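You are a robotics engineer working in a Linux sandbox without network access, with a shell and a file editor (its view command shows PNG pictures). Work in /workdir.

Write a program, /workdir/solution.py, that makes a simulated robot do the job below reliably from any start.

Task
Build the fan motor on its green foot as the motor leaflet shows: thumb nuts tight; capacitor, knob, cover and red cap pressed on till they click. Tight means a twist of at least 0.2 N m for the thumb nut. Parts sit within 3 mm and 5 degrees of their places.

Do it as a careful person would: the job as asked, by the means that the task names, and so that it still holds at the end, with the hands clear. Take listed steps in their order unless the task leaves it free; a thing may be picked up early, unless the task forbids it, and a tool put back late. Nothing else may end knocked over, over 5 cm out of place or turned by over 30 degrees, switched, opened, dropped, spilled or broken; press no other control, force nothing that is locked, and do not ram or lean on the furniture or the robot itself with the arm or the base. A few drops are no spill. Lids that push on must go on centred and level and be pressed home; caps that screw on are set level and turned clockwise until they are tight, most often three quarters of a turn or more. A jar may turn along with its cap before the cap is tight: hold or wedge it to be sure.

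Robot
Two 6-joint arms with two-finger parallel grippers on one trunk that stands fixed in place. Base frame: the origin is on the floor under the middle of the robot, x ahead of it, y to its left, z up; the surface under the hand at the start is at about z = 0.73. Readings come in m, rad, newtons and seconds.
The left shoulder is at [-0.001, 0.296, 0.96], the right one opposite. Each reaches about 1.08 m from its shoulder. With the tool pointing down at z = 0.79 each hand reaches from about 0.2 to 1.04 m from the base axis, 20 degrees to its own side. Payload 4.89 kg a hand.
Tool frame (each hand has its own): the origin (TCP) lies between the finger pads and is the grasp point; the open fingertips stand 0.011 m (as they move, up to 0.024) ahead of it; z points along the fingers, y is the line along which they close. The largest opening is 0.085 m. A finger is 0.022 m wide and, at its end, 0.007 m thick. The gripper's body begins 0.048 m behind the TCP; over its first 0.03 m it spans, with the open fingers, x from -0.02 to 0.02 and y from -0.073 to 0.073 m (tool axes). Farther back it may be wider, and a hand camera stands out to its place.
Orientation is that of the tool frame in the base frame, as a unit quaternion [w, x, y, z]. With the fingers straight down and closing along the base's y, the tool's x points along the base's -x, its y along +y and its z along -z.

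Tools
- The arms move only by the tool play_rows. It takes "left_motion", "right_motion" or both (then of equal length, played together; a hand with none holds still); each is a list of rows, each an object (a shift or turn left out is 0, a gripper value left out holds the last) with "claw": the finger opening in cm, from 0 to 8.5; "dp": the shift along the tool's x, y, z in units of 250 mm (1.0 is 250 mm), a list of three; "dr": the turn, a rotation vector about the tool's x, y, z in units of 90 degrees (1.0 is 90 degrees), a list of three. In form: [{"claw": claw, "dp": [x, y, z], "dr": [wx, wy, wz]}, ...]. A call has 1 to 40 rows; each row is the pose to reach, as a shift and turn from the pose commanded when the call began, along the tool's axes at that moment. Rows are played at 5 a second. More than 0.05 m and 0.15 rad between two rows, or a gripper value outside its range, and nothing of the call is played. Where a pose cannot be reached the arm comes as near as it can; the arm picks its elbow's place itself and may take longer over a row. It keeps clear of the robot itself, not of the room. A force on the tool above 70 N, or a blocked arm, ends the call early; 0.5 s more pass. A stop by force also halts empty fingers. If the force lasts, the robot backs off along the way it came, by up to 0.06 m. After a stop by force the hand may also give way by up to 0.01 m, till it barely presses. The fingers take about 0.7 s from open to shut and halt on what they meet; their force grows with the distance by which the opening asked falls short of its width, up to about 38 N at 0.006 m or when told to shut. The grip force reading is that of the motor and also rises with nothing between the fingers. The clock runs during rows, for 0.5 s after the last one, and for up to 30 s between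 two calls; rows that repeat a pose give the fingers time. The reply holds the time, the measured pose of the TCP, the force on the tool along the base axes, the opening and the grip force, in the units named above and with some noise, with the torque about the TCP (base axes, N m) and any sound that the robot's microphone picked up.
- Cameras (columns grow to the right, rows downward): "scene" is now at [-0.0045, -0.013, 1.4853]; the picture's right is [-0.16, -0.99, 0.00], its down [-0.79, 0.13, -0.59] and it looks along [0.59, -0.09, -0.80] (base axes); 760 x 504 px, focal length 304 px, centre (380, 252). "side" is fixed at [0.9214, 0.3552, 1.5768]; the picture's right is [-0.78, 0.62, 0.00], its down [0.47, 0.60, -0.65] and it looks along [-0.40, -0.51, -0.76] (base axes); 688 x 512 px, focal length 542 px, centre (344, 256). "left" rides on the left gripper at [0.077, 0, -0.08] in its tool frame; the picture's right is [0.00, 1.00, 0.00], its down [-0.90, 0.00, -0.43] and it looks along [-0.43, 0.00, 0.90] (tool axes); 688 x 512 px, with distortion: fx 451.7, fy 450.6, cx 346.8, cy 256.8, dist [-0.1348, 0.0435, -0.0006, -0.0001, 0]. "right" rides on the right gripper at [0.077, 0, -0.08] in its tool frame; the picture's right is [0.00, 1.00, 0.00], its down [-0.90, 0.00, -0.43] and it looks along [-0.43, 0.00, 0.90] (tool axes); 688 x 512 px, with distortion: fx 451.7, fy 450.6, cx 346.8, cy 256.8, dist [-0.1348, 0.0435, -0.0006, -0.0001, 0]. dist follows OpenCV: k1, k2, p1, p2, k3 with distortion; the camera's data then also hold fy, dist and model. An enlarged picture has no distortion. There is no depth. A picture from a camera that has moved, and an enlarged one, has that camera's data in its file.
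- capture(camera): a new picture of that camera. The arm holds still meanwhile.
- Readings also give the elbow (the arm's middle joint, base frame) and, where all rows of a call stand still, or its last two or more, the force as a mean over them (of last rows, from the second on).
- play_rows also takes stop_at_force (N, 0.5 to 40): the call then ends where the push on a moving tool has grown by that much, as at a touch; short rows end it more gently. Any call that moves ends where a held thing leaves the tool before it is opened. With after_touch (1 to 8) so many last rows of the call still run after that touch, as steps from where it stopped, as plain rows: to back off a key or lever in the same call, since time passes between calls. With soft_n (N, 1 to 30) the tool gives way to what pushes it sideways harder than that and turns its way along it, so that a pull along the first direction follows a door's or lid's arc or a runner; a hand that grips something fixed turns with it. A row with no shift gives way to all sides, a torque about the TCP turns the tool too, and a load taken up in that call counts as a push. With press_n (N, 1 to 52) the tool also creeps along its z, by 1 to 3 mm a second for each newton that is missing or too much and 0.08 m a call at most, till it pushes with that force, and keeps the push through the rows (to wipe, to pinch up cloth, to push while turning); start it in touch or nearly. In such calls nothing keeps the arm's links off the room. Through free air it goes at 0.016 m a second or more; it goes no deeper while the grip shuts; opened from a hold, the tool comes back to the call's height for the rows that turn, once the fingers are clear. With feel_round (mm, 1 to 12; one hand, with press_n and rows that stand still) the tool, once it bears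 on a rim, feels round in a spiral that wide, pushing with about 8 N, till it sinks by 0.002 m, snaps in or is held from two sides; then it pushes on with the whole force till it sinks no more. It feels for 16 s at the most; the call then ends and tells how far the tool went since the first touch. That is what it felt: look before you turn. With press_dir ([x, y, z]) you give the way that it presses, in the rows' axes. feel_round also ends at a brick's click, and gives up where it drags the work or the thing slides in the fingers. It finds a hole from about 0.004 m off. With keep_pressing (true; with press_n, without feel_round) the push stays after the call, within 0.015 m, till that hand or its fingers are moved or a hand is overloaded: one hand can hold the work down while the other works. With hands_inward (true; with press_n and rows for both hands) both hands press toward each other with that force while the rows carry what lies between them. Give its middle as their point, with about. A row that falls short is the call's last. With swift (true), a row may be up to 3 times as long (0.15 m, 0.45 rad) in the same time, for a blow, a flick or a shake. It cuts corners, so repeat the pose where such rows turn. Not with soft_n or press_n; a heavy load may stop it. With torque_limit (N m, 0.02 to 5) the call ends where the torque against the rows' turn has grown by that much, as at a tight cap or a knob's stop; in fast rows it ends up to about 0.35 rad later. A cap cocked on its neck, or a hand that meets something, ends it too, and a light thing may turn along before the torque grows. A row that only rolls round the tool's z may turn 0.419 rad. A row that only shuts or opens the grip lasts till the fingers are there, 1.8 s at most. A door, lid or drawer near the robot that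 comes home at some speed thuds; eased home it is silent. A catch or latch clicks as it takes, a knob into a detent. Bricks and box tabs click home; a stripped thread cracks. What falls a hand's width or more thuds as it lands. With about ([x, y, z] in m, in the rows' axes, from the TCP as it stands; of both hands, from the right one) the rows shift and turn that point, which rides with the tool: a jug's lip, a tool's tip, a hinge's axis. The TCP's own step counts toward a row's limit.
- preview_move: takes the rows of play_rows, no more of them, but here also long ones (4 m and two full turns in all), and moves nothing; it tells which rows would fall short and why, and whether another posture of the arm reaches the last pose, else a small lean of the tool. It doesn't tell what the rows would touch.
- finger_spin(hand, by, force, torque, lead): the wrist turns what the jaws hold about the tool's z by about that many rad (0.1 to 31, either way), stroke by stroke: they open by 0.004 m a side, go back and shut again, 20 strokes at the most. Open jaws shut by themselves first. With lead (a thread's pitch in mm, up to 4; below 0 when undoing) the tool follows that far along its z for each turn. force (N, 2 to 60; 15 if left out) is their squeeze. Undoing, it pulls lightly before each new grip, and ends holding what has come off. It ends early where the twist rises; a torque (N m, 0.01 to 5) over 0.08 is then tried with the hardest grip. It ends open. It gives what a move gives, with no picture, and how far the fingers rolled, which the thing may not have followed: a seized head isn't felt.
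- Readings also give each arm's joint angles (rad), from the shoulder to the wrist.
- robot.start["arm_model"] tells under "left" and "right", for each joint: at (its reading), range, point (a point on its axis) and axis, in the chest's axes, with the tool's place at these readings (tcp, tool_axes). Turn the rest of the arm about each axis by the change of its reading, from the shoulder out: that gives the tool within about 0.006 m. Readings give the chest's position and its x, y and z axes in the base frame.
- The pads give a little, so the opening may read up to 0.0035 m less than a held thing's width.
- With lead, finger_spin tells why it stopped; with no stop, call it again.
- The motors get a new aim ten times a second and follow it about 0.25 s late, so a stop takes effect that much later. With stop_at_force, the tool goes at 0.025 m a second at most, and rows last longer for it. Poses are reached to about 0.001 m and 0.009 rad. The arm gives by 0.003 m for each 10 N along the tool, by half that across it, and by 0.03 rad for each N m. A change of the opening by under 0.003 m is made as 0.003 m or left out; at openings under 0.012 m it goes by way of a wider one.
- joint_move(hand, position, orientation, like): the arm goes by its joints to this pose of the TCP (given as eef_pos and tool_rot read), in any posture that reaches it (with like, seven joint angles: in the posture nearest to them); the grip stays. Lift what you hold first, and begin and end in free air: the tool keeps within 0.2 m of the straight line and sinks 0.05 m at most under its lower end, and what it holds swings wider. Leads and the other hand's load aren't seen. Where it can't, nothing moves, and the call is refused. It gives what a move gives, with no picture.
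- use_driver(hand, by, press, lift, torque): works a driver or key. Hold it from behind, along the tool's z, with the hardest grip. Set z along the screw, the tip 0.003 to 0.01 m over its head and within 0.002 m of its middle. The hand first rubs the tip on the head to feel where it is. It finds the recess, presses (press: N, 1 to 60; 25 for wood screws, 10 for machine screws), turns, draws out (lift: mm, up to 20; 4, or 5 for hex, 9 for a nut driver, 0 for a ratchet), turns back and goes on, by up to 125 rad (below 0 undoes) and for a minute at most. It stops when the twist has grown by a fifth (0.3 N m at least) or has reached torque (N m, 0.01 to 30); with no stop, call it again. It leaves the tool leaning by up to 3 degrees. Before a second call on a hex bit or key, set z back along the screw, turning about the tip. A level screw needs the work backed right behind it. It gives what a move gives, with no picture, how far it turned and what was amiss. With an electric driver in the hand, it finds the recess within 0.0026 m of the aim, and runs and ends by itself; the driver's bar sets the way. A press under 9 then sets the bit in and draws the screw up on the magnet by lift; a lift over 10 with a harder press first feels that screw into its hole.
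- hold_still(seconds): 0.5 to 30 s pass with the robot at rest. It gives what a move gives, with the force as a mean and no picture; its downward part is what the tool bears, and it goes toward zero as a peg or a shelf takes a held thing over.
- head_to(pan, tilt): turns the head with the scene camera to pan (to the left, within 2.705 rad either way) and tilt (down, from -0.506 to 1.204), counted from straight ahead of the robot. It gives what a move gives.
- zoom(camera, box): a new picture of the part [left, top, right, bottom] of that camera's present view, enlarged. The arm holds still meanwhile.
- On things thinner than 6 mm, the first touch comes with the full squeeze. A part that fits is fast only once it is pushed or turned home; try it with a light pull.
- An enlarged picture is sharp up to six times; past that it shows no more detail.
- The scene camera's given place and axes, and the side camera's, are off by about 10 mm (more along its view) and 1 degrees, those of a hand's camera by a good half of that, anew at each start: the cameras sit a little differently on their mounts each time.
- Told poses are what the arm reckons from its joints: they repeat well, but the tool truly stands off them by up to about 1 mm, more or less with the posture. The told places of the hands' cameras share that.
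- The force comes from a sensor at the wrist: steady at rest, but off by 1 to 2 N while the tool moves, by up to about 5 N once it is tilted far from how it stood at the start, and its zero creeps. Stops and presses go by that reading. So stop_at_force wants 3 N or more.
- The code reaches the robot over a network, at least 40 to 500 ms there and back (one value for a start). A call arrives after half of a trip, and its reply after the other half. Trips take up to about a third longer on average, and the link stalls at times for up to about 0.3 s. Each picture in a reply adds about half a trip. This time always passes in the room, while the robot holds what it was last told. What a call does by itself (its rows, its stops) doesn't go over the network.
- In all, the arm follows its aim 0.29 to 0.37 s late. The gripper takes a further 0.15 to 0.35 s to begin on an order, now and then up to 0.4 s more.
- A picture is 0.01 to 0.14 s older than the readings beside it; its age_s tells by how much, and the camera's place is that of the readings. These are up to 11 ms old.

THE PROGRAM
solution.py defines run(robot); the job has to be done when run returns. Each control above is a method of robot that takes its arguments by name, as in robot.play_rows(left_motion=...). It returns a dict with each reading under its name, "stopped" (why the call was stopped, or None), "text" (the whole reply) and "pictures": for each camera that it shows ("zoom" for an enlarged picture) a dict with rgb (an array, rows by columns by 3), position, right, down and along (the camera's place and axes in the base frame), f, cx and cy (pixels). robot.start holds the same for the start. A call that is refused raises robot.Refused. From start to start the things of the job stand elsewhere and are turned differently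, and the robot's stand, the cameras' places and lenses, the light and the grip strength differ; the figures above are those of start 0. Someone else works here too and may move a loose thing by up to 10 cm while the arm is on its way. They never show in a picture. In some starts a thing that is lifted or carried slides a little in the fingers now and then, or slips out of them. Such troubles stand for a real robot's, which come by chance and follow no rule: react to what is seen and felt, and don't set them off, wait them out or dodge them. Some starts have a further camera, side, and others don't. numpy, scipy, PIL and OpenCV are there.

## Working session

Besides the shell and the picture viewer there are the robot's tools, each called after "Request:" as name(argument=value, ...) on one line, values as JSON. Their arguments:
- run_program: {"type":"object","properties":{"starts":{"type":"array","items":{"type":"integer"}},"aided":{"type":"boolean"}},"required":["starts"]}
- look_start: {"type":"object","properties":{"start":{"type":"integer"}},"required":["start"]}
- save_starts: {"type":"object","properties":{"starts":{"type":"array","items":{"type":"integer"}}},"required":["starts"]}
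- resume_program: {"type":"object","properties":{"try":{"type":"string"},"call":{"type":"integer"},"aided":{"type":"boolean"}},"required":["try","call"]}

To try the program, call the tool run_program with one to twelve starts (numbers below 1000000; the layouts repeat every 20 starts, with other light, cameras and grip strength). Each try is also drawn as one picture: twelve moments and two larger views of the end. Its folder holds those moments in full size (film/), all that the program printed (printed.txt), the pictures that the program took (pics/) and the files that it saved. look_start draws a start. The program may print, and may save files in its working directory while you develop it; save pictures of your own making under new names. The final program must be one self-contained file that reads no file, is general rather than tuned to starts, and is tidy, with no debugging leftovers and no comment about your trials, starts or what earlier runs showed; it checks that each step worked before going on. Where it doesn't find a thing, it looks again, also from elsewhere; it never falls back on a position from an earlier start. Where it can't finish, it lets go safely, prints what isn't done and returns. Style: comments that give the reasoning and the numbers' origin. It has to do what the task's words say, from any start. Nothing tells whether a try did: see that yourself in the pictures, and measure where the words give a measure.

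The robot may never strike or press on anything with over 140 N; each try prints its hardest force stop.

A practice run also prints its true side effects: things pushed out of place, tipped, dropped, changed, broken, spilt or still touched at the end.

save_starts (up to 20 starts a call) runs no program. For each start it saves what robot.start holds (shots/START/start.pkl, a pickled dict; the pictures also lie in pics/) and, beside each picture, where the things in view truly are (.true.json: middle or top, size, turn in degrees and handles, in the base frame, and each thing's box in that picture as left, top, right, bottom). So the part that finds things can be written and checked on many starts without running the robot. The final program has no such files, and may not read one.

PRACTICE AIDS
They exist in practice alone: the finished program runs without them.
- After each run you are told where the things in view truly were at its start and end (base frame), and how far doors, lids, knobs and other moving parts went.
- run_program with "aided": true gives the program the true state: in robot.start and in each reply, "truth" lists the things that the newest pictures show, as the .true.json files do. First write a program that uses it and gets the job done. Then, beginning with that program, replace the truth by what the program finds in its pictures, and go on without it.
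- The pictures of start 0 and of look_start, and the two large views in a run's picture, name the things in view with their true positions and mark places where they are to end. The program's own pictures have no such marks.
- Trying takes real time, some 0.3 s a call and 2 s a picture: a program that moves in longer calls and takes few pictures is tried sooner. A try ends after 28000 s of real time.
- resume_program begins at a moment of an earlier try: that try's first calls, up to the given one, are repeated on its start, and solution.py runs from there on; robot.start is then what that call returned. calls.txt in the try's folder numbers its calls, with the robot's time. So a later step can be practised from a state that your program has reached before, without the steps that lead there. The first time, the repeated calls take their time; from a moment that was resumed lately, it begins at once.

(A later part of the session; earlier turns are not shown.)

```bash
cd /workdir && cat src/82_job.py src/86_build.py
```

```text
# ---------------------------------------------------------------------------------------------
# Taking parts up and setting them down
# ---------------------------------------------------------------------------------------------

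class Handler(Planner):
    def look_again(self, thing):
        """Replaces what is known of a loose part by what new pictures show; None if it isn't found nearby."""
        if thing in self.bench.things:
            self.bench.things.remove(thing)
        found = self.search(thing.kind, thing.middle)
        if found and norm(found.middle - thing.middle) < 4:
            found.failures, found.snags = thing.failures, thing.snags
        return found

    def sight_part(self, arm, thing):
        """The pose of a part as the hand sees it from just above; None if it doesn't lie as was thought."""
        kind, blockers = thing.kind, self.bench.blockers(thing.middle, thing)
        views = [arm.look(thing.middle, kind.radius + 8)]
        prior = stiffness((3, 3, .2), (.003, .003, .1 if kind.period or thing.pose.tilt > .1 else 1e-4))
        starts = [thing.pose] + [thing.pose @ kind.flip] * (not kind.plain and not thing.examined)
        fits = [fit(kind.shape, start, views, prior, (3, 2, 1.5, 1, .7, .5), blockers, pivot=kind.middle)
                for start in starts]
        seen = max(fits, key=lambda pose: evidence(kind, pose, views, blockers))
        merit = merit_of(kind, seen, views, blockers, .6)
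        log(f'hover: merit {merit:.2f} colour {colour_match(kind, seen, views, blockers):.2f} flip', [round(evidence(kind, pose, views, blockers)) for pose in fits], 'moved', seen.p - thing.pose.p, pz(seen))  # DEV
        dbg(f'hover {kind.name} {merit:.2f}', views[0], [(kind.shape, seen)], blockers)  # DEV
        same = seen is fits[0] and norm(seen(kind.middle) - thing.middle) < 4
        return seen if same and merit > (.45 if thing.examined else .7) else None

    def pick_up(self, thing, plan):
        """Looks at the part from just above, takes it and lifts it."""
        arm, kind, hold, tool = plan.arm, thing.kind, plan.take.hold, plan.take.tool
        self.use(arm)
        back = norm(plan.take.hover.p - tool.p)
        thing.failures.append(tool.R)
        self.travel(arm, plan.take.hover, hold.wide, thing.snags)
        seen = self.sight_part(arm, thing)
        if not seen:
            self.look_again(thing)
            raise Setback(f'the {kind.name} was not as it had been seen')
        thing.pose, tool = seen, seen.spun(hold.spin) @ hold.pose
        arm.move(arm.toward(tool.backed(back - 15)))
        if not arm.feel(tool) and norm(arm.pose.p - tool.p) > hold.slack:
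            log('blocked', arm.pose.p - tool.p)  # DEV
            thing.snags.append(arm.finger_ends())
            arm.move(arm.aim.backed(back), stride=15.)
            self.look_again(thing)
            raise Setback(f'the fingers met something on their way to the {kind.name}')
        log('at grasp: err', arm.pose.p - tool.p)  # DEV
        arm.grip(0)
        # Shutting, the fingers centre the part.
        held = arm.pose.inv() @ seen
        arm.load, arm.hold, arm.held = thing, hold, held.shifted(-Y * held(seen.inv()(tool.p))[1])
        self.bench.things.remove(thing)
        self.check_load(arm)
        # The heaviest part weighs 5 N; what holds on much harder is not to be torn off.
        free = arm.move(arm.aim.shifted(Z * 8), rest=0, stop_at_force=12.)
        self.check_load(arm)
        if not free:
            self.let_go(arm)
            raise Setback(f'the {kind.name} is stuck')
        arm.move(arm.aim.shifted(Z * 17), stride=10.)
        self.check_load(arm)

    def sight_load(self, arm):
        """Measures how the part lies in the fingers; False if it isn't seen there."""
        kind = arm.load.kind
        view = arm.look() if kind is ROTOR else arm.look((arm.pose @ arm.held)(kind.middle), kind.radius + 10)
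        due, axes = arm.pose @ arm.held, arm.pose.R
        grip = due.inv()(arm.pose(Z * (fingertip(arm.hold.width) - 4))) * Z
        tight, loose = stiffness((1, .5, .4), (.008, .02, .02), axes), stiffness((3, .7, 3), (.01, .15, .15), axes)

        def fitted(start, prior, odds, reaches=()):
            seen = fit(kind.shape, start, [view], prior, (*reaches, 3, 2, 1.5, 1, .7, .5, .4), pivot=grip, every=2)
            return odds * support(kind.shape, seen, [view]) / kind.shows, seen

        def slid(swing, slide):
            return due.shifted(-Z * slide).turned(axes[:, 1] * swing, due(grip))

        # Mostly the part is as it was taken, or has turned onto its flats. It may also have slid or swung.
        spins = (0, -.13, .13, -.26, .26, -.39, .39) if kind.period else (0,)
        found = [fitted(due.spun(by), tight, 1.) for by in spins]
        found += [fitted(slid(*by), loose, .88) for by in ((0, 0), (-.15, 0), (.15, 0), (0, 3), (0, 7))]
        if kind is ROTOR and max(found, key=first)[0] < .8:
            # The rotor's core pulls on a long lever, and can swing it by a quarter turn.
            found += [fitted(slid(*by), loose, .85, (6, 4))
                      for by in itertools.product(np.linspace(-1.6, 1.6, 21), (0, 9, 18, 27))]
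        merit, seen = max(found, key=first)
        log(f'in hand: merit {merit:.2f} {np.array([m for m, _ in found[:12]])} shift', (seen(grip) - due(grip)) @ arm.pose.R, 'turn', np.degrees(rotvec(seen.R @ due.R.T)) @ arm.pose.R)  # DEV
        dbg(f'held {kind.name} {merit:.2f}', view, [(kind.shape, seen)])  # DEV
        self.found = found  # DEV
        if merit > .45:
            arm.held = arm.pose.inv() @ seen
        return merit > .45

    def let_go(self, arm):
        """Opens the fingers a little and draws them up; the part is entered where it was let go."""
        thing = arm.load
        thing.pose, arm.load = arm.pose @ arm.held, None
        self.bench.things.append(thing)
        arm.grip(min(arm.hold.wide, arm.hold.width + 6))
        cloud, across = self.bench.cloud(), arm.aim.R[:, 1]
        top = cloud[np.linalg.norm((cloud - thing.middle)[:, :2], axis=1) < 60, 2].max()
        # The pads first slide off along their own faces.
        off = arm.aim.shifted(20 * unit(Z - across * across[2]))
        arm.move(off, off.shifted(Z * max(top + 20 - lowest(off, arm.opening), 0)), stride=15.)
        return thing

    def set_down(self, arm, pose):
        """Lowers the load till it stands on the table, or on the board if that is there."""
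        self.travel(arm, pose.shifted(Z * 25) @ arm.held.inv())
        self.sight_load(arm)
        arm.move(arm.toward(pose.shifted(Z * 18) @ arm.held.inv()))
        arm.feel(pose.shifted(-Z * 8) @ arm.held.inv(), 4.)
        self.check_load(arm)
        self.bench.used.append(pose(arm.load.kind.middle))
        return self.let_go(arm)

    def stage(self, thing, plan):
        """Carries a part to a free spot and looks how it lies there."""
        self.pick_up(thing, plan)
        self.set_down(plan.arm, plan.put.frame.spun(-plan.take.hold.spin))
        thing.failures, thing.snags = [], []
        self.look_again(thing)

    def empty(self, arm):
        """Puts a part that is still held back where it was taken, or else straight down; gives the part."""
        thing = arm.load
        if arm.has_load():
            self.sight_load(arm)
            with contextlib.suppress(Setback):
                return self.set_down(arm, thing.pose)
        if arm.has_load():
            arm.feel(arm.pose.shifted(Z * (TABLE - 8 - thing.kind.bottom(arm.pose @ arm.held))), 4.)
            return self.let_go(arm)
        # It has slipped out, and is looked for on whatever is below.
        pose, arm.load = arm.pose @ arm.held, None
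        arm.grip(arm.hold.wide)
        arm.move(arm.aim.shifted(Z * 40), stride=15.)
        thing.pose = pose.shifted(-Z * self.bench.fall(pose(thing.kind.skin)))
        return thing
# ---------------------------------------------------------------------------------------------
# Building
# ---------------------------------------------------------------------------------------------

class Job(Handler):
    def wanted(self):
        return [step.kind for step in STEPS if not step.thing]

    def choose(self, kind):
        """The loose part of a kind that lies best, with its attitude made sure of."""
        for attempt in itertools.count():
            if self.bench.loose(kind):
                break
            if attempt == 6:
                raise Stop(f'no {kind.name} was found')
            # The map of the whole table doesn't reach as high as the motor. Each search goes to other places.
            if attempt % 2:
                self.search(kind, self.bench.foot.p + Z * 80)
            else:
                self.take_stock(self.wanted())
        for thing in sorted(self.bench.loose(kind),
                            key=lambda thing: norm(thing.middle - self.bench.foot.p) + 300 * len(thing.failures)):
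            sure = thing.examined or thing.pose.tilt < .01 or abs(thing.pose.axis[2]) < .01
            found = thing if sure else self.look_again(thing)
            if found:
                return found
        raise Setback(f'the {kind.name} was not where it had been seen')

    def sight_foot(self, arm):
        """Measures where the foot is as the arm reckons in this posture."""
        bench, view, assembly = self.bench, arm.look(), self.bench.assembly()
        load = [(arm.load.kind.shape, arm.pose @ arm.held)]
        prior = stiffness((2, 2, .5), (1e-4, 1e-4, .02))
        foot = fit(assembly, bench.foot, [view], prior, (3, 2, 1.5, 1, .7, .5), load, every=2)
        quality = support(assembly, foot, [view], load)
        log(f'foot: support {quality:.2f} shift', foot.p - bench.foot.p, 'now', pz(foot))  # DEV
        dbg(f'foot {quality:.2f}', view, [(assembly, foot)], load)  # DEV
        if quality < .2:
            self.look_again(self.empty(arm))
            self.find_foot_again()
            raise Setback('the foot was not where it had been')
        bench.move_foot(foot)

    def sight_seat(self, arm, step):
        """Measures the foot and the part's mate; gives the seat as it is entered and as it ends."""
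        self.sight_foot(arm)
        bench, load = self.bench, [(arm.load.kind.shape, arm.pose @ arm.held)]
        seat = bench.foot @ step.seat
        if step.kind is NUT:
            top = seat.p + Z * step.entry
            view, blockers = arm.look(top, 30), bench.blockers(top, FOOT) + load
            foot = fit(FOOT, bench.foot, [view], stiffness((.5, .5, .05), 1e-4), (1, .7, .5, .4), blockers)
            log(f'stud: support {support(FOOT, foot, [view], blockers):.2f} moved', (foot.p - bench.foot.p) @ arm.pose.R)  # DEV
            dbg('stud', view, [(FOOT, foot)], blockers)  # DEV
            seat = foot @ step.seat
        if not step.mate:
            return seat, seat
        mate = next(thing for thing in bench.things if thing.built and thing.kind is step.mate)
        kind = mate.kind
        top = mate.pose(Z * kind.height)
        view = arm.look(top - Z * 10, 35) if kind is ROTOR else arm.look(mate.middle, kind.radius + 5)
        # The rotor stands in its lower bearing, and may lean within the stator.
        prior, pivot = standing(kind, .6, .15, .02, .015 if kind is ROTOR else .003), Z * 14 * (kind is ROTOR)
        blockers = bench.blockers(top, mate) + load
        seen = fit(kind.shape, mate.pose, [view], prior, (2, 1.5, 1, .7, .5, .4), blockers, pivot=pivot)
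        quality = support(kind.shape, seen, [view], blockers)
        log(f'mate: support {quality:.2f} top moved', seen(Z * kind.height) - top, 'off', bench.foot.inv()(seen(Z * kind.height)) - step.seat.p)  # DEV
        dbg('mate', view, [(kind.shape, seen)], blockers)  # DEV
        if quality > .25:
            mate.pose = seen
        entry = seat.shifted((mate.pose(Z * kind.height) - seat.p) * [1, 1, 0])
        return entry, seat if step.kind is SILVER else entry

    @staticmethod
    def height(arm, seat):
        """How far the load is above its seat."""
        return (arm.pose @ arm.held).p[2] - seat.p[2]

    def insert(self, arm, step, spin):
        """Lowers the load onto its seat; where it catches, it is sighted again and tried a little to the side."""
        def tool(seat, height):
            return seat.spun(spin).shifted(Z * height) @ arm.held.inv()

        if step.kind is ROTOR:
            # It may have swung in the fingers on the way, so it is first sighted over the studs.
            self.travel(arm, tool(self.bench.foot @ step.seat, STUD_TOP))
            self.sight_load(arm)
        cross = [X, -X, Y, -Y]
        for offsets in ([0 * X], [0 * X] + [.8 * way for way in cross], [1.6 * way for way in cross]):
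            # From 35 mm over the shaft the camera sees past the part to the shaft's top.
            self.travel(arm, tool(self.bench.foot @ step.seat, step.entry + (35 if step.mate is ROTOR else 12)))
            if not self.sight_load(arm):
                raise Setback(f'the {step.kind.name} does not lie in the fingers as it should')
            entry, seat = self.sight_seat(arm, step)
            # The silver shield goes over the shaft, which may lean, and brings it upright before it meets the studs.
            stages = [(entry, step.entry - 6), (seat, step.entry - 12)] * (seat is not entry) + [(seat, -3)]
            for offset in offsets:
                aside = rot(Z * lean_and_yaw(arm.pose.R)[1]) @ offset
                arm.move(arm.toward(tool(entry.shifted(aside), step.entry + 4)))
                for place, height in stages:
                    if not arm.feel(tool(place.shifted(aside), height)):
                        break
                self.check_load(arm)
                log(f'down {offset[:2]}: height {self.height(arm, seat):.2f} off', ((arm.pose @ arm.held).p - seat.p)[:2], 'force', arm.force)  # DEV
                if self.height(arm, seat) < step.inside:
                    return seat
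                arm.move(arm.aim.shifted(Z * (step.entry + 4 - self.height(arm, seat))), stride=15.)
        raise Setback(f'the {step.kind.name} would not go onto its seat')

    def press(self, arm, seat, force):
        """The arm gives by 0.3 mm for each N."""
        arm.feel(arm.pose.shifted(-Z * (max(self.height(arm, seat), 0) + 2 + .35 * force)), force)
        log(f'pressed {force}: height {self.height(arm, seat):.2f} clicks', arm.clicks, arm.force)  # DEV

    def click_home(self, arm, seat, clicks):
        """Pushes the load down, harder each time, till it clicks, and then the rest of the way."""
        for force in (12, 20, 28, 36, 40):
            if arm.clicks == clicks:
                self.press(arm, seat, force)
        fast = arm.clicks > clicks or self.holds_on(arm)
        if fast and (arm.force[2] < 12 or self.height(arm, seat) > .7):
            # The hand springs back after a stop and may pull at the part. With the pads, it gives 0.45 mm for each N.
            sink = max(self.height(arm, seat), 0) + .45 * max(18 - arm.force[2], 0)
            arm.move(arm.aim.shifted(-Z * sink), stop_at_force=40.)
            log(f'home: height {self.height(arm, seat):.2f}', arm.force)  # DEV
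        return fast

    @staticmethod
    def holds_on(arm):
        """Tries the load with a light pull, after easing off the push."""
        arm.move(arm.aim.shifted(Z * .3 * max(arm.force[2], 0)))
        return not arm.feel(arm.pose.shifted(Z * 6), 4.) and arm.has_load()

    def grip_anew(self, arm, twist):
        """Lets go of the nut, turns the wrist's last joint to twist and grips again; gives the torque's zero."""
        arm.grip(NUT.width + 6)
        arm.roll(arm.twist(arm.aim) - twist)
        zero = arm.torque[2]
        arm.grip(0)
        self.check_load(arm)
        return zero

    def screw_down(self, arm):
        """Turns the nut in strokes of nearly a whole turn till it is tight."""
        nut = arm.pose @ arm.held
        tool = upright(nut.p + Z * (NUT.tips[0] + fingertip(NUT.width)), lean_and_yaw(arm.pose.R)[1]) @ Pose(R=DOWN)
        arm.grip(NUT.width + 6)
        arm.move(arm.toward(tool))
        arm.held = arm.pose.inv() @ nut
        # The thread's pitch is just under 1 mm, and the nut has 6.4 mm to go: seven or eight strokes.
        for stroke in range(12):
            zero = self.grip_anew(arm, 2.8)
            free = arm.roll(5.6, .85, torque_limit=.15)
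            log(f'stroke {stroke} free {free} twist {arm.twist(arm.pose):.2f} height {(arm.pose @ arm.held).p[2] - TABLE - 100:.2f}', arm.force, arm.torque)  # DEV
            if not free and self.tighten(arm, zero):
                if stroke > 3:
                    return True
                # Tight so soon, it is cocked on the thread.
                for _ in range(stroke + 2):
                    self.grip_anew(arm, -2.8)
                    arm.roll(-5.6, -.85)
                break
        if self.holds_on(arm):
            self.let_go(arm)
            raise Stop('a thumb nut is on its stud, but could not be made tight')
        return False

    @staticmethod
    def tighten(arm, zero):
        """Turns on in short steps, reading the twist at rest; it grows by 0.3 to 0.6 N m for each rad."""
        best, enough = 0., 1.12 * TIGHT
        while arm.twist(arm.aim) > -2.7 and best < 1.5 * TIGHT:
            arm.roll(min(.3 if best < .75 * TIGHT else .12, arm.twist(arm.aim) + 2.85), rest=2)
            twist = arm.torque[2] - zero
            best = max(best, twist)
            log(f'   tighten {twist:.3f} at {arm.twist(arm.pose):.2f}')  # DEV
            # Where it falls again, the fingers have slipped over the knurl and can do no more.
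            if best > enough and twist < best - .025:
                break
        return best > enough

    def sits(self, thing, step, views):
        """Whether pictures show a part on its seat, within the task's 3 mm and 5 degrees."""
        bench, kind = self.bench, thing.kind
        blockers, seat = bench.blockers(thing.middle, thing), bench.foot @ step.seat
        turn = thing.pose.yaw - seat.yaw
        seat = seat.spun(turn - wrap(turn, kind.period) if kind.period else turn)
        prior = standing(kind, 1., .7, .02, .02)
        seen = fit(kind.shape, seat, views, prior, (2, 1.5, 1, .7, .5), blockers, pivot=kind.middle)
        merit = support(kind.shape, seen, views, blockers) / kind.shows
        log(f'after: merit {merit:.2f} rel. seat', seat.inv()(seen(kind.middle)) - kind.middle, 'tilt %.1f' % math.degrees(seen.tilt))  # DEV
        [dbg(f'built {kind.name} {merit:.2f}', view, [(kind.shape, seen)], blockers) for view in views]  # DEV
        if merit < .4 or norm(seen(kind.middle) - seat(kind.middle)) > 3 or seen.tilt > math.radians(5):
            return False
        thing.pose = seat
        return True

    def build_in(self, thing, step, plan):
        arm, kind, clicks = plan.arm, thing.kind, plan.arm.clicks
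        spin = plan.put.frame.yaw - (self.bench.foot @ step.seat).yaw - plan.take.hold.spin
        self.pick_up(thing, plan)
        seat = self.insert(arm, step, spin)
        if step.finish == 'screw' and not self.screw_down(arm):
            raise Setback('the thumb nut did not take its thread')
        if step.finish == 'click' and not self.click_home(arm, seat, clicks):
            raise Setback(f'the {kind.name} did not click')
        self.let_go(arm)
        if not (self.sits(thing, step, [arm.look(thing.middle, kind.radius + 20)])
                or self.sits(thing, step, self.views_round(thing.middle, kind.radius + 16))):
            self.look_again(thing)
            raise Setback(f'the {kind.name} does not sit on its seat')
        thing.built, step.thing = True, thing

    def attempt(self, step):
        """Builds a part in, or brings it a stage nearer to that."""
        thing = self.choose(step.kind)
        # A part that slipped out over its seat may have slid home by itself.
        if (not step.finish and norm(thing.middle - (self.bench.foot @ step.seat)(step.kind.middle)) < 2
                and self.sits(thing, step, self.views_round(thing.middle, step.kind.radius + 16))):
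            thing.built, step.thing = True, thing
            return
        plan, at_once = self.plan_next(thing, step)
        if at_once:
            log_plan('build', thing, plan)  # DEV
            self.build_in(thing, step, plan)
            return
        if not plan:
            thing, plan = self.plan_room(thing)
        log_plan('stage', thing, plan)  # DEV
        self.stage(thing, plan)

    def plan_room(self, thing):
        """A neighbour that hems a part in, and a way to move it aside."""
        skin = cKDTree(thing.pose(thing.kind.skin))
        gaps = [(skin.query(other.pose(other.kind.skin))[0].min(), other) for other in self.bench.things
                if other is not thing and not other.built]
        thing.failures, thing.snags = [], []
        for gap, other in sorted(gaps, key=first):
            plan = self.plan_staging(other) if gap < 60 else None
            if plan:
                return other, plan
        self.look_again(thing)
        raise Setback(f'no way was found to take the {thing.kind.name}')

    def do(self, step):
        """Tries till the step is done; setbacks are mended, up to a number that chance alone hardly reaches."""
        setbacks = 0
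        for _ in range(24):
            try:
                for arm in self.arms:
                    if arm.load:
                        self.look_again(self.empty(arm))
                self.attempt(step)
            except (Setback, self.robot.Refused, ValueError) as setback:
                # A measurement that has nothing to go by ends in a ValueError.
                if isinstance(setback, ValueError): log(traceback.format_exc())  # DEV
                print(f'Setback: {setback}.')
                log('SETBACK', setback)  # DEV
                setbacks += 1
            if step.thing:
                return
            if setbacks == OPT.get('setbacks', 8): break  # DEV
            if setbacks == 12:
                break
        raise Stop(f'the {step.kind.name} could not be built in')

    def build(self):
        if not self.bench.foot: self.take_stock(self.wanted(), self.get_bearings())  # DEV
        #FINAL self.take_stock(self.wanted(), self.get_bearings())
        for step in STEPS:
            if step.thing: continue  # DEV
            save_state(self, STEPS.index(step))  # DEV
            self.do(step)
            if STEPS.index(step) == OPT.get('last'): return  # DEV

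    def leave(self):
        """Sets down what is still held, and takes the hands away."""
        for arm in self.arms:
            with contextlib.suppress(Setback, self.robot.Refused):
                if arm.load:
                    self.empty(arm)
                self.park(arm)


def run(robot):
    #FINAL job = Job(robot)
    job = dev_job(robot)  # DEV
    try:
        job.build()
        print('The fan motor is built.')
    except (Stop, robot.Refused) as reason:
        print(f'Stopped: {reason}. Not built in: {", ".join(kind.name for kind in job.wanted())}.')
    except Exception: log(traceback.format_exc()); print(traceback.format_exc()[-500:]); return  # DEV
    job.leave()
```

Request:
run_program(starts=[92,91,68,61,63,65,66,69,76,79])

```text
start 92: the program ran to its end; ended at 1235 s after 640 calls; force stops 0; side effects: motor rotor on the floor; picture: runs/030_start92/film.png
truly, at the start (base frame, m): black end shield middle [0.378, 0.036, 0.742], turned -98.0 degrees; ball bearing middle [0.324, -0.119, 0.735], turned -81.0 degrees; wound stator middle [0.325, 0.169, 0.751], turned 1.0 degrees; rotor middle [0.51, 0.089, 0.751], turned -98.0 degrees; shaft sleeve middle [0.463, -0.27, 0.745], turned 104.0 degrees; ball bearing middle [0.399, -0.38, 0.745], turned 17.0 degrees; silver end shield middle [0.487, 0.148, 0.751], turned 177.0 degrees; dust collar middle [0.323, -0.386, 0.734], turned 64.0 degrees; fan wheel middle [0.663, 0.186, 0.74], turned 72.0 degrees; terminal block middle [0.402, -0.124, 0.738], turned 60.0 degrees; thumb nut middle [0.543, -0.316, 0.747], turned -107.0 degrees; thumb nut middle [0.669, -0.323, 0.737], turned -57.0 degrees; thumb nut middle [0.402, -0.211, 0.737], turned -73.0 degrees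; thumb nut middle [0.33, -0.302, 0.737], turned -161.0 degrees; shaft cap middle [0.586, -0.434, 0.746], turned -170.0 degrees; capacitor middle [0.546, -0.466, 0.749], turned 8.0 degrees
truly, at the end (base frame, m): black end shield middle [0.51, -0.06, 0.768], turned -180.0 degrees; ball bearing middle [0.511, -0.06, 0.766], turned -51.0 degrees; wound stator middle [0.51, -0.06, 0.789], turned -91.0 degrees; rotor middle [0.311, 0.159, 0.022], turned -28.0 degrees; shaft sleeve middle [0.463, -0.27, 0.745], turned 104.0 degrees; ball bearing middle [0.399, -0.38, 0.745], turned 17.0 degrees; silver end shield middle [0.487, 0.148, 0.751], turned 177.0 degrees; dust collar middle [0.323, -0.386, 0.734], turned 64.0 degrees; fan wheel middle [0.663, 0.186, 0.74], turned 72.0 degrees; terminal block middle [0.402, -0.124, 0.738], turned 60.0 degrees; thumb nut middle [0.543, -0.316, 0.747], turned -107.0 degrees; thumb nut middle [0.669, -0.323, 0.737], turned -57.0 degrees; thumb nut middle [0.402, -0.211, 0.737], turned -73.0 degrees; thumb nut middle [0.33, -0.302, 0.737], turned -161.0 degrees; shaft cap middle [0.586, -0.434, 0.746], turned -170.0 degrees; capacitor middle [0.546, -0.466, 0.749], turned 8.0 degrees
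Setback: the rotor does not lie in the fingers as it should.
Stopped: no rotor was found. Not built in: rotor, sleeve, bearing, silver end shield, thumb nut, thumb nut, thumb nut, thumb nut, knob, capacitor, terminal block, cover, collar, fan, red cap.

start 91: the program ran to its end; ended at 2210 s after 1320 calls; force stops 0; side effects: none; picture: runs/030_start91/film.png
truly, at the start (base frame, m): black end shield middle [0.392, 0.017, 0.742], turned -95.0 degrees; ball bearing middle [0.698, -0.046, 0.735], turned 95.0 degrees; wound stator middle [0.404, 0.157, 0.751], turned 164.0 degrees; rotor middle [0.777, 0.05, 0.751], turned 108.0 degrees; shaft sleeve middle [0.353, -0.309, 0.735], turned -68.0 degrees; ball bearing middle [0.383, -0.064, 0.735], turned -90.0 degrees; silver end shield middle [0.591, 0.161, 0.751], turned 3.0 degrees; dust collar middle [0.403, -0.266, 0.734], turned -23.0 degrees; fan wheel middle [0.722, 0.166, 0.74], turned 179.0 degrees; terminal block middle [0.499, -0.447, 0.748], turned -73.0 degrees; thumb nut middle [0.641, -0.27, 0.747], turned -101.0 degrees; thumb nut middle [0.66, -0.381, 0.747], turned -68.0 degrees; thumb nut middle [0.657, -0.165, 0.737], turned -95.0 degrees; thumb nut middle [0.608, -0.496, 0.737], turned -120.0 degrees; shaft cap middle [0.717, -0.145, 0.736], turned -29.0 degrees; capacitor middle [0.676, -0.476, 0.742], turned 67.0 degrees
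truly, at the end (base frame, m): black end shield middle [0.56, -0.06, 0.768], turned -90.0 degrees; ball bearing middle [0.56, -0.06, 0.819], turned -147.0 degrees; wound stator middle [0.56, -0.06, 0.789], turned 180.0 degrees; rotor middle [0.56, -0.06, 0.814], turned 80.0 degrees; shaft sleeve middle [0.56, -0.06, 0.809], turned -55.0 degrees; ball bearing middle [0.56, -0.06, 0.766], turned -106.0 degrees; silver end shield middle [0.56, -0.059, 0.819], turned 0.0 degrees; dust collar middle [0.56, -0.06, 0.844], turned -52.0 degrees; fan wheel middle [0.559, -0.057, 0.858], turned 125.0 degrees; terminal block middle [0.534, -0.158, 0.754], turned 90.0 degrees; thumb nut middle [0.527, -0.093, 0.837], turned -93.0 degrees; thumb nut middle [0.527, -0.027, 0.837], turned -96.0 degrees; thumb nut middle [0.593, -0.027, 0.837], turned -140.0 degrees; thumb nut middle [0.593, -0.093, 0.837], turned -104.0 degrees; shaft cap middle [0.56, -0.06, 0.875], turned -34.0 degrees; capacitor middle [0.588, -0.134, 0.772], turned 135.0 degrees
Setback: the bearing is not in the fingers.
Setback: the stator is not in the fingers.
Setback: the fingers met something on their way to the rotor.
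Setback: the silver end shield is not in the fingers.
Setback: the terminal block is not in the fingers.
The fan motor is built.

start 68: the program ran to its end; ended at 1437 s after 856 calls; force stops 0; side effects: none; picture: runs/030_start68/film.png
truly, at the start (base frame, m): black end shield middle [0.272, 0.133, 0.742], turned -80.0 degrees; ball bearing middle [0.229, -0.315, 0.735], turned -157.0 degrees; wound stator middle [0.264, 0.274, 0.751], turned -84.0 degrees; rotor middle [0.594, 0.152, 0.751], turned 24.0 degrees; shaft sleeve middle [0.195, 0.044, 0.735], turned -11.0 degrees; ball bearing middle [0.355, -0.152, 0.745], turned -105.0 degrees; silver end shield middle [0.379, 0.259, 0.751], turned -101.0 degrees; dust collar middle [0.648, -0.207, 0.734], turned -59.0 degrees; fan wheel middle [0.51, 0.312, 0.74], turned -90.0 degrees; terminal block middle [0.396, -0.361, 0.738], turned 134.0 degrees; thumb nut middle [0.238, -0.025, 0.737], turned 92.0 degrees; thumb nut middle [0.226, -0.138, 0.737], turned 31.0 degrees; thumb nut middle [0.268, 0.044, 0.737], turned 127.0 degrees; thumb nut middle [0.539, 0.001, 0.737], turned -111.0 degrees; shaft cap middle [0.457, -0.1, 0.746], turned -156.0 degrees; capacitor middle [0.543, -0.28, 0.748], turned -117.0 degrees
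truly, at the end (base frame, m): black end shield middle [0.411, 0.09, 0.768], turned 180.0 degrees; ball bearing middle [0.411, 0.091, 0.819], turned -65.0 degrees; wound stator middle [0.411, 0.09, 0.789], turned 180.0 degrees; rotor middle [0.411, 0.09, 0.814], turned 95.0 degrees; shaft sleeve middle [0.411, 0.09, 0.809], turned -146.0 degrees; ball bearing middle [0.411, 0.09, 0.766], turned -75.0 degrees; silver end shield middle [0.411, 0.09, 0.819], turned -90.0 degrees; dust collar middle [0.411, 0.09, 0.844], turned -30.0 degrees; fan wheel middle [0.411, 0.087, 0.858], turned -90.0 degrees; terminal block middle [0.384, -0.007, 0.754], turned -91.0 degrees; thumb nut middle [0.377, 0.123, 0.837], turned 101.0 degrees; thumb nut middle [0.443, 0.057, 0.837], turned 26.0 degrees; thumb nut middle [0.443, 0.123, 0.837], turned 78.0 degrees; thumb nut middle [0.377, 0.057, 0.837], turned -109.0 degrees; shaft cap middle [0.411, 0.09, 0.875], turned -110.0 degrees; capacitor middle [0.438, 0.016, 0.772], turned -173.0 degrees
The fan motor is built.

start 61: the program ran to its end; ended at 1881 s after 1015 calls; force stops 0; side effects: none; picture: runs/030_start61/film.png
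truly, at the start (base frame, m): black end shield middle [0.254, 0.227, 0.742], turned -99.0 degrees; ball bearing middle [0.304, -0.234, 0.745], turned 108.0 degrees; wound stator middle [0.266, 0.073, 0.751], turned 49.0 degrees; rotor middle [0.269, 0.321, 0.792], turned 141.0 degrees; shaft sleeve middle [0.326, -0.151, 0.745], turned 101.0 degrees; ball bearing middle [0.283, -0.036, 0.735], turned 140.0 degrees; silver end shield middle [0.395, 0.23, 0.751], turned 102.0 degrees; dust collar middle [0.544, -0.037, 0.734], turned 50.0 degrees; fan wheel middle [0.579, 0.343, 0.74], turned -167.0 degrees; terminal block middle [0.539, -0.224, 0.744], turned -44.0 degrees; thumb nut middle [0.34, -0.08, 0.742], turned -1.0 degrees; thumb nut middle [0.521, -0.273, 0.747], turned -67.0 degrees; thumb nut middle [0.326, -0.291, 0.747], turned -122.0 degrees; thumb nut middle [0.551, 0.128, 0.737], turned -88.0 degrees; shaft cap middle [0.567, 0.085, 0.736], turned -66.0 degrees; capacitor middle [0.242, -0.307, 0.742], turned 157.0 degrees
truly, at the end (base frame, m): black end shield middle [0.41, 0.09, 0.768], turned 180.0 degrees; ball bearing middle [0.41, 0.09, 0.819], turned 137.0 degrees; wound stator middle [0.411, 0.09, 0.789], turned 0.0 degrees; rotor middle [0.41, 0.09, 0.814], turned 21.0 degrees; shaft sleeve middle [0.41, 0.09, 0.809], turned 131.0 degrees; ball bearing middle [0.41, 0.09, 0.766], turned 170.0 degrees; silver end shield middle [0.41, 0.09, 0.819], turned 90.0 degrees; dust collar middle [0.41, 0.09, 0.844], turned 50.0 degrees; fan wheel middle [0.407, 0.089, 0.858], turned -163.0 degrees; terminal block middle [0.384, -0.009, 0.754], turned 90.0 degrees; thumb nut middle [0.377, 0.057, 0.837], turned -127.0 degrees; thumb nut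 middle [0.377, 0.123, 0.837], turned -20.0 degrees; thumb nut middle [0.443, 0.057, 0.837], turned -134.0 degrees; thumb nut middle [0.443, 0.123, 0.837], turned 178.0 degrees; shaft cap middle [0.41, 0.09, 0.875], turned -127.0 degrees; capacitor middle [0.438, 0.016, 0.772], turned 135.0 degrees
The fan motor is built.

start 63: the program ran to its end; ended at 1460 s after 883 calls; force stops 0; side effects: none; picture: runs/030_start63/film.png
truly, at the start (base frame, m): black end shield middle [0.452, 0.114, 0.742], turned -105.0 degrees; ball bearing middle [0.453, 0.013, 0.735], turned 1.0 degrees; wound stator middle [0.402, 0.243, 0.751], turned 61.0 degrees; rotor middle [0.552, 0.128, 0.792], turned -96.0 degrees; shaft sleeve middle [0.377, -0.199, 0.735], turned -130.0 degrees; ball bearing middle [0.425, -0.052, 0.735], turned 92.0 degrees; silver end shield middle [0.522, 0.231, 0.751], turned -101.0 degrees; dust collar middle [0.7, 0.033, 0.734], turned 110.0 degrees; fan wheel middle [0.814, 0.191, 0.74], turned 82.0 degrees; terminal block middle [0.357, -0.272, 0.738], turned 9.0 degrees; thumb nut middle [0.665, -0.048, 0.737], turned 159.0 degrees; thumb nut middle [0.599, -0.215, 0.747], turned 16.0 degrees; thumb nut middle [0.418, -0.113, 0.737], turned 7.0 degrees; thumb nut middle [0.739, -0.386, 0.737], turned -18.0 degrees; shaft cap middle [0.363, -0.071, 0.736], turned -121.0 degrees; capacitor middle [0.661, -0.448, 0.742], turned 0.0 degrees
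truly, at the end (base frame, m): black end shield middle [0.561, -0.01, 0.768], turned 180.0 degrees; ball bearing middle [0.561, -0.01, 0.766], turned -15.0 degrees; wound stator middle [0.561, -0.01, 0.789], turned 0.0 degrees; rotor middle [0.56, -0.009, 0.814], turned -111.0 degrees; shaft sleeve middle [0.56, -0.009, 0.809], turned -115.0 degrees; ball bearing middle [0.56, -0.01, 0.819], turned 107.0 degrees; silver end shield middle [0.56, -0.01, 0.819], turned -91.0 degrees; dust collar middle [0.561, -0.009, 0.844], turned 109.0 degrees; fan wheel middle [0.563, -0.007, 0.858], turned 53.0 degrees; terminal block middle [0.534, -0.108, 0.754], turned 90.0 degrees; thumb nut middle [0.593, 0.023, 0.837], turned 81.0 degrees; thumb nut middle [0.527, 0.023, 0.837], turned -5.0 degrees; thumb nut middle [0.527, -0.043, 0.837], turned 39.0 degrees; thumb nut middle [0.593, -0.043, 0.837], turned -40.0 degrees; shaft cap middle [0.56, -0.009, 0.875], turned -116.0 degrees; capacitor middle [0.588, -0.084, 0.772], turned 136.0 degrees
Setback: the red cap was not as it had been seen.
The fan motor is built.

start 65: the program ran to its end; ended at 1254 s after 851 calls; force stops 0; side effects: none; picture: runs/030_start65/film.png
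truly, at the start (base frame, m): black end shield middle [0.439, 0.206, 0.742], turned -101.0 degrees; ball bearing middle [0.703, -0.019, 0.735], turned 113.0 degrees; wound stator middle [0.424, 0.33, 0.751], turned -82.0 degrees; rotor middle [0.559, 0.212, 0.792], turned -64.0 degrees; shaft sleeve middle [0.378, -0.298, 0.735], turned -5.0 degrees; ball bearing middle [0.837, -0.243, 0.735], turned -117.0 degrees; silver end shield middle [0.597, 0.332, 0.751], turned 29.0 degrees; dust collar middle [0.684, 0.056, 0.734], turned 38.0 degrees; fan wheel middle [0.749, 0.332, 0.74], turned 0.0 degrees; terminal block middle [0.762, -0.235, 0.738], turned 50.0 degrees; thumb nut middle [0.392, -0.22, 0.737], turned 163.0 degrees; thumb nut middle [0.424, 0.044, 0.737], turned 45.0 degrees; thumb nut middle [0.453, -0.285, 0.747], turned 78.0 degrees; thumb nut middle [0.368, -0.067, 0.737], turned -157.0 degrees; shaft cap middle [0.416, 0.123, 0.736], turned 160.0 degrees; capacitor middle [0.497, -0.133, 0.752], turned -63.0 degrees
truly, at the end (base frame, m): black end shield middle [0.561, 0.09, 0.768], turned 180.0 degrees; ball bearing middle [0.561, 0.09, 0.766], turned 112.0 degrees; wound stator middle [0.561, 0.09, 0.789], turned 180.0 degrees; rotor middle [0.561, 0.09, 0.814], turned -79.0 degrees; silver end shield middle [0.561, 0.09, 0.819], turned 0.0 degrees; dust collar middle [0.561, 0.09, 0.844], turned 38.0 degrees; fan wheel middle [0.564, 0.089, 0.858], turned -18.0 degrees; terminal block middle [0.534, -0.008, 0.754], turned 90.0 degrees; thumb nut middle [0.527, 0.123, 0.837], turned 111.0 degrees; thumb nut middle [0.593, 0.123, 0.837], turned 19.0 degrees; thumb nut middle [0.593, 0.057, 0.837], turned 69.0 degrees; thumb nut middle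 [0.527, 0.057, 0.837], turned -125.0 degrees; shaft cap middle [0.561, 0.09, 0.875], turned 175.0 degrees; capacitor middle [0.588, 0.016, 0.772], turned 165.0 degrees; terminal cover middle [0.534, -0.008, 0.757], turned 90.0 degrees; speed knob middle [0.588, -0.032, 0.76], turned 59.0 degrees
Setback: the fan was not as it had been seen.
The fan motor is built.

start 66: the program ran to its end; ended at 1536 s after 1053 calls; force stops 0; side effects: none; picture: runs/030_start66/film.png
truly, at the start (base frame, m): black end shield middle [0.43, 0.157, 0.742], turned 76.0 degrees; ball bearing middle [0.512, -0.257, 0.745], turned -150.0 degrees; wound stator middle [0.689, 0.119, 0.751], turned -92.0 degrees; rotor middle [0.44, 0.059, 0.792], turned -56.0 degrees; shaft sleeve middle [0.404, -0.127, 0.735], turned 163.0 degrees; ball bearing middle [0.532, -0.179, 0.745], turned 93.0 degrees; silver end shield middle [0.487, 0.288, 0.751], turned -145.0 degrees; dust collar middle [0.378, -0.081, 0.734], turned 75.0 degrees; fan wheel middle [0.673, 0.315, 0.74], turned -87.0 degrees; terminal block middle [0.798, -0.228, 0.738], turned -48.0 degrees; thumb nut middle [0.673, 0.012, 0.737], turned -50.0 degrees; thumb nut middle [0.534, -0.358, 0.737], turned 21.0 degrees; thumb nut middle [0.381, -0.172, 0.737], turned 176.0 degrees; thumb nut middle [0.779, -0.283, 0.737], turned 18.0 degrees; shaft cap middle [0.405, -0.33, 0.736], turned -105.0 degrees; capacitor middle [0.438, -0.055, 0.742], turned 47.0 degrees
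truly, at the end (base frame, m): black end shield middle [0.56, 0.09, 0.768], turned 89.0 degrees; ball bearing middle [0.56, 0.089, 0.819], turned -119.0 degrees; wound stator middle [0.56, 0.09, 0.789], turned 180.0 degrees; rotor middle [0.56, 0.089, 0.814], turned -71.0 degrees; shaft sleeve middle [0.56, 0.089, 0.809], turned -151.0 degrees; ball bearing middle [0.56, 0.09, 0.766], turned 93.0 degrees; silver end shield middle [0.561, 0.09, 0.819], turned 180.0 degrees; dust collar middle [0.56, 0.089, 0.844], turned 105.0 degrees; fan wheel middle [0.56, 0.086, 0.858], turned -91.0 degrees; terminal block middle [0.534, -0.008, 0.754], turned 90.0 degrees; thumb nut middle [0.593, 0.123, 0.837], turned -107.0 degrees; thumb nut middle [0.593, 0.057, 0.837], turned -2.0 degrees; thumb nut middle [0.527, 0.057, 0.837], turned -158.0 degrees; thumb nut middle [0.527, 0.123, 0.837], turned -22.0 degrees; shaft cap middle [0.56, 0.089, 0.875], turned 174.0 degrees; capacitor middle [0.588, 0.016, 0.772], turned 134.0 degrees
Setback: the red cap was not as it had been seen.
The fan motor is built.

start 69: the program ran to its end; ended at 1364 s after 912 calls; force stops 0; side effects: none; picture: runs/030_start69/film.png
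truly, at the start (base frame, m): black end shield middle [0.475, 0.082, 0.742], turned 149.0 degrees; ball bearing middle [0.775, -0.336, 0.735], turned -137.0 degrees; wound stator middle [0.449, 0.206, 0.751], turned -166.0 degrees; rotor middle [0.743, -0.14, 0.792], turned -26.0 degrees; shaft sleeve middle [0.416, -0.063, 0.735], turned 104.0 degrees; ball bearing middle [0.429, -0.274, 0.735], turned 156.0 degrees; silver end shield middle [0.563, 0.204, 0.751], turned -8.0 degrees; dust collar middle [0.493, -0.032, 0.734], turned -59.0 degrees; fan wheel middle [0.7, 0.235, 0.74], turned 88.0 degrees; terminal block middle [0.648, -0.381, 0.748], turned -121.0 degrees; thumb nut middle [0.445, -0.108, 0.737], turned -22.0 degrees; thumb nut middle [0.777, -0.418, 0.737], turned 76.0 degrees; thumb nut middle [0.621, -0.183, 0.741], turned 48.0 degrees; thumb nut middle [0.561, -0.202, 0.747], turned 110.0 degrees; shaft cap middle [0.421, -0.325, 0.736], turned -5.0 degrees; capacitor middle [0.452, -0.158, 0.742], turned -102.0 degrees
truly, at the end (base frame, m): black end shield middle [0.611, -0.01, 0.768], turned 90.0 degrees; ball bearing middle [0.611, -0.011, 0.819], turned -107.0 degrees; wound stator middle [0.611, -0.011, 0.789], turned 180.0 degrees; rotor middle [0.611, -0.011, 0.814], turned -11.0 degrees; shaft sleeve middle [0.611, -0.011, 0.809], turned 120.0 degrees; ball bearing middle [0.611, -0.011, 0.766], turned -175.0 degrees; silver end shield middle [0.611, -0.01, 0.819], turned 0.0 degrees; dust collar middle [0.611, -0.011, 0.844], turned -59.0 degrees; fan wheel middle [0.613, -0.009, 0.858], turned 54.0 degrees; terminal block middle [0.584, -0.107, 0.754], turned -90.0 degrees; thumb nut middle [0.577, -0.043, 0.837], turned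 -56.0 degrees; thumb nut middle [0.643, -0.043, 0.837], turned 53.0 degrees; thumb nut middle [0.643, 0.023, 0.837], turned 65.0 degrees; thumb nut middle [0.577, 0.023, 0.837], turned 39.0 degrees; shaft cap middle [0.611, -0.011, 0.875], turned 25.0 degrees; capacitor middle [0.638, -0.084, 0.772], turned 135.0 degrees
Setback: the thumb nut is not in the fingers.
Setback: the thumb nut is not in the fingers.
Setback: the cover was not as it had been seen.
The fan motor is built.

start 76: the program ran to its end; ended at 1131 s after 790 calls; force stops 0; side effects: none; picture: runs/030_start76/film.png
truly, at the start (base frame, m): black end shield middle [0.353, -0.092, 0.742], turned 25.0 degrees; ball bearing middle [0.719, -0.505, 0.735], turned -123.0 degrees; wound stator middle [0.381, 0.139, 0.751], turned -88.0 degrees; rotor middle [0.471, 0.047, 0.792], turned 150.0 degrees; shaft sleeve middle [0.336, -0.333, 0.735], turned 40.0 degrees; ball bearing middle [0.635, -0.104, 0.735], turned -2.0 degrees; silver end shield middle [0.481, 0.137, 0.751], turned -88.0 degrees; dust collar middle [0.328, -0.285, 0.734], turned -172.0 degrees; fan wheel middle [0.63, 0.174, 0.74], turned 11.0 degrees; terminal block middle [0.583, -0.371, 0.748], turned -77.0 degrees; thumb nut middle [0.59, -0.272, 0.747], turned -55.0 degrees; thumb nut middle [0.395, -0.187, 0.737], turned -126.0 degrees; thumb nut middle [0.618, -0.008, 0.737], turned 95.0 degrees; thumb nut middle [0.492, -0.547, 0.737], turned 176.0 degrees; shaft cap middle [0.665, -0.261, 0.736], turned -65.0 degrees; capacitor middle [0.705, -0.367, 0.742], turned -161.0 degrees
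truly, at the end (base frame, m): black end shield middle [0.51, -0.06, 0.768], turned 90.0 degrees; ball bearing middle [0.511, -0.06, 0.819], turned -80.0 degrees; wound stator middle [0.511, -0.06, 0.789], turned -90.0 degrees; rotor middle [0.511, -0.06, 0.814], turned 150.0 degrees; shaft sleeve middle [0.511, -0.06, 0.809], turned 55.0 degrees; ball bearing middle [0.511, -0.06, 0.766], turned 13.0 degrees; silver end shield middle [0.51, -0.06, 0.819], turned -90.0 degrees; dust collar middle [0.511, -0.06, 0.844], turned -141.0 degrees; fan wheel middle [0.514, -0.061, 0.858], turned -18.0 degrees; terminal block middle [0.484, -0.158, 0.754], turned 90.0 degrees; thumb nut middle [0.477, -0.027, 0.837], turned -106.0 degrees; thumb nut middle [0.477, -0.093, 0.837], turned -92.0 degrees; thumb nut middle [0.543, -0.027, 0.837], turned 15.0 degrees; thumb nut middle [0.543, -0.093, 0.837], turned 171.0 degrees; shaft cap middle [0.511, -0.06, 0.875], turned -35.0 degrees; capacitor middle [0.538, -0.134, 0.772], turned -154.0 degrees
Setback: the capacitor is not in the fingers.
The fan motor is built.

start 79: the program ran to its end; ended at 1841 s after 1127 calls; force stops 0; side effects: none; picture: runs/030_start79/film.png
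truly, at the start (base frame, m): black end shield middle [0.277, -0.165, 0.742], turned 175.0 degrees; ball bearing middle [0.288, -0.448, 0.735], turned 174.0 degrees; wound stator middle [0.341, -0.037, 0.751], turned 78.0 degrees; rotor middle [0.603, -0.012, 0.792], turned 27.0 degrees; shaft sleeve middle [0.565, -0.471, 0.735], turned 149.0 degrees; ball bearing middle [0.631, -0.459, 0.735], turned -33.0 degrees; silver end shield middle [0.431, 0.134, 0.751], turned 179.0 degrees; dust collar middle [0.25, -0.268, 0.734], turned 177.0 degrees; fan wheel middle [0.569, 0.176, 0.74], turned -17.0 degrees; terminal block middle [0.348, -0.252, 0.748], turned 147.0 degrees; thumb nut middle [0.297, -0.333, 0.737], turned 175.0 degrees; thumb nut middle [0.421, -0.526, 0.737], turned 168.0 degrees; thumb nut middle [0.619, -0.094, 0.737], turned -133.0 degrees; thumb nut middle [0.368, -0.44, 0.747], turned 94.0 degrees; shaft cap middle [0.426, -0.429, 0.746], turned 47.0 degrees; capacitor middle [0.389, -0.313, 0.752], turned -41.0 degrees
truly, at the end (base frame, m): black end shield middle [0.46, -0.06, 0.768], turned -90.0 degrees; ball bearing middle [0.46, -0.06, 0.766], turned -110.0 degrees; wound stator middle [0.461, -0.06, 0.789], turned 0.0 degrees; rotor middle [0.46, -0.06, 0.814], turned 26.0 degrees; shaft sleeve middle [0.46, -0.06, 0.809], turned -92.0 degrees; ball bearing middle [0.46, -0.06, 0.819], turned -4.0 degrees; silver end shield middle [0.46, -0.06, 0.819], turned 180.0 degrees; dust collar middle [0.46, -0.061, 0.844], turned 178.0 degrees; fan wheel middle [0.463, -0.061, 0.858], turned -18.0 degrees; terminal block middle [0.434, -0.157, 0.754], turned -90.0 degrees; thumb nut middle [0.427, -0.093, 0.837], turned -28.0 degrees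; thumb nut middle [0.493, -0.093, 0.837], turned 163.0 degrees; thumb nut middle [0.493, -0.027, 0.837], turned -167.0 degrees; thumb nut middle [0.427, -0.027, 0.837], turned 91.0 degrees; shaft cap middle [0.46, -0.06, 0.875], turned 106.0 degrees; capacitor middle [0.488, -0.134, 0.772], turned -165.0 degrees
Setback: the knob was not as it had been seen.
The fan motor is built.
```

```bash
cd /workdir && W=210 dev/lg 30.92 | grep -n -i "rotor" | head -20; grep -n "== state" runs/030_start92/log.txt; ls runs/030_start92/dbg | tail -30
```

```text
22:    rotor 0.77 [571.25  81.52 751.72] lean [-11.38 -89.28] yaw -7.3 
70:PLAN stage rotor right lean 90 width 43.5 cost 1.89 tip 31.4 crowd 0.44 0.00 doubt 0.0
77:examine rotor 4 [329.97   0.08 751.97] [(219, 0.75, '[330.15   0.23 751.5 ]', 91), (218, 0.75, '[330.15   0.23 751.5 ]', 91), (129, 0.64, '[330.31  -0.54 753.17]', 89)]
78:PLAN build rotor left lean -36 width 11.8 cost 0.62 tip 72.6 crowd 0.00 0.00 doubt 0.0
86:SETBACK the rotor does not lie in the fingers as it should
89:examine rotor 4 [329.81   0.37 831.46] [(-54, 0.08, '[366.13 -31.48 936.98]', 145), (-66, 0.28, '[308.32 -33.58 934.42]', 87), (-72, 0.13, '[336.63   5.33 938.81]', 87)]
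92:stock: missing ['rotor', 'red cap'] 
108:examine rotor 4 [ 401.14 -557.61  798.75] [(-33, 0.02, '[ 415.83 -524.07  880.12]', 93), (-38, 0.02, '[ 415.08 -525.91  877.07]', 90), (-43, 0.05, '[ 408.7  -588.65  795.83]', 162)]
110:examine rotor 4 [ 562.48 -572.96  790.63] [(-11, 0.08, '[ 531.45 -600.78  822.63]', 5), (-11, 0.08, '[ 531.45 -600.78  822.63]', 5), (-15, 0.05, '[ 540.49 -584.91  816.35]', 36)]
114:examine rotor 4 [511.29 -60.15 810.21] [(-5, 0.04, '[509.83 -74.84 784.36]', 150), (-7, 0.03, '[483.36 -49.97 782.29]', 145), (-11, 0.04, '[525.41 -77.79 786.35]', 133)]
117:stock: missing ['rotor', 'red cap'] 
132:examine rotor 4 [ 695.51 -304.08  750.01] [(-24, 0.02, '[ 713.87 -300.14  793.06]', 154), (-26, 0.07, '[ 712.57 -282.23  783.35]', 87), (-37, 0.02, '[ 672.51 -333.2   790.46]', 17)]
134:examine rotor 4 [ 401.53 -549.24  804.45] [(-3, 0.01, '[ 374.61 -514.47  904.45]', 85), (-17, 0.02, '[ 418.45 -509.55  859.28]', 151), (-32, 0.04, '[ 403.57 -516.05  862.45]', 152)]
138:examine rotor 4 [511.29 -60.15 810.21] [(-7, 0.05, '[489.23 -87.06 780.72]', 132), (-9, 0.01, '[482.59 -64.71 783.64]', 126), (-9, 0.04, '[516.12 -67.74 832.85]', 16)]
141:stock: missing ['rotor', 'red cap'] 
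156:examine rotor 4 [489.06 149.36 801.18] [(-99, 0.07, '[498.11 152.74 758.96]', 87), (-99, 0.11, '[532.24 156.49 904.61]', 10), (-99, 0.11, '[467.19 183.87 897.89]', 28)]
158:examine rotor 4 [ 394.4  -560.2   794.31] [(-28, 0.03, '[ 410.2  -599.07  807.01]', 143), (-29, 0.04, '[ 411.02 -584.77  794.36]', 157), (-35, 0.04, '[ 397.33 -597.52  807.41]', 159)]
162:examine rotor 4 [511.29 -60.15 810.21] [(-6, 0.03, '[480.6  -71.89 779.18]', 137), (-8, 0.03, '[481.55 -40.12 782.86]', 127), (-8, 0.03, '[511.95 -30.54 783.97]', 140)]
110:== state 0 after call 84 t=150.7 real 612 cpu 126 282 193
138:== state 1 after call 107 t=191.7 real 657 cpu 128 282 193
168:== state 2 after call 132 t=225.1 real 702 cpu 130 282 193
198:== state 3 after call 157 t=263.5 real 749 cpu 131 282 193
010_held_bearing_1.15.jpg
011_foot_0.58.jpg
012_mate.jpg
013_built_bearing_1.18.jpg
014_hover_stator_0.92.jpg
015_held_stator_0.88.jpg
016_foot_0.45.jpg
017_built_stator_0.91.jpg
018_hover_rotor_0.79.jpg
019_held_rotor_0.97.jpg
020_examine_rotor_0.75.jpg
021_examine_rotor_0.75.jpg
022_examine_rotor_0.75.jpg
023_examine_rotor_0.75.jpg
024_hover_rotor_1.00.jpg
025_held_rotor_0.43.jpg
026_held_rotor_0.42.jpg
027_held_rotor_0.42.jpg
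028_examine_red_cap_1.21.jpg
029_examine_red_cap_1.21.jpg
030_examine_red_cap_1.21.jpg
031_examine_red_cap_1.21.jpg
032_examine_red_cap_1.22.jpg
033_examine_red_cap_1.22.jpg
034_examine_red_cap_1.22.jpg
035_examine_red_cap_1.22.jpg
036_examine_red_cap_1.25.jpg
037_examine_red_cap_1.25.jpg
038_examine_red_cap_1.25.jpg
039_examine_red_cap_1.25.jpg
```

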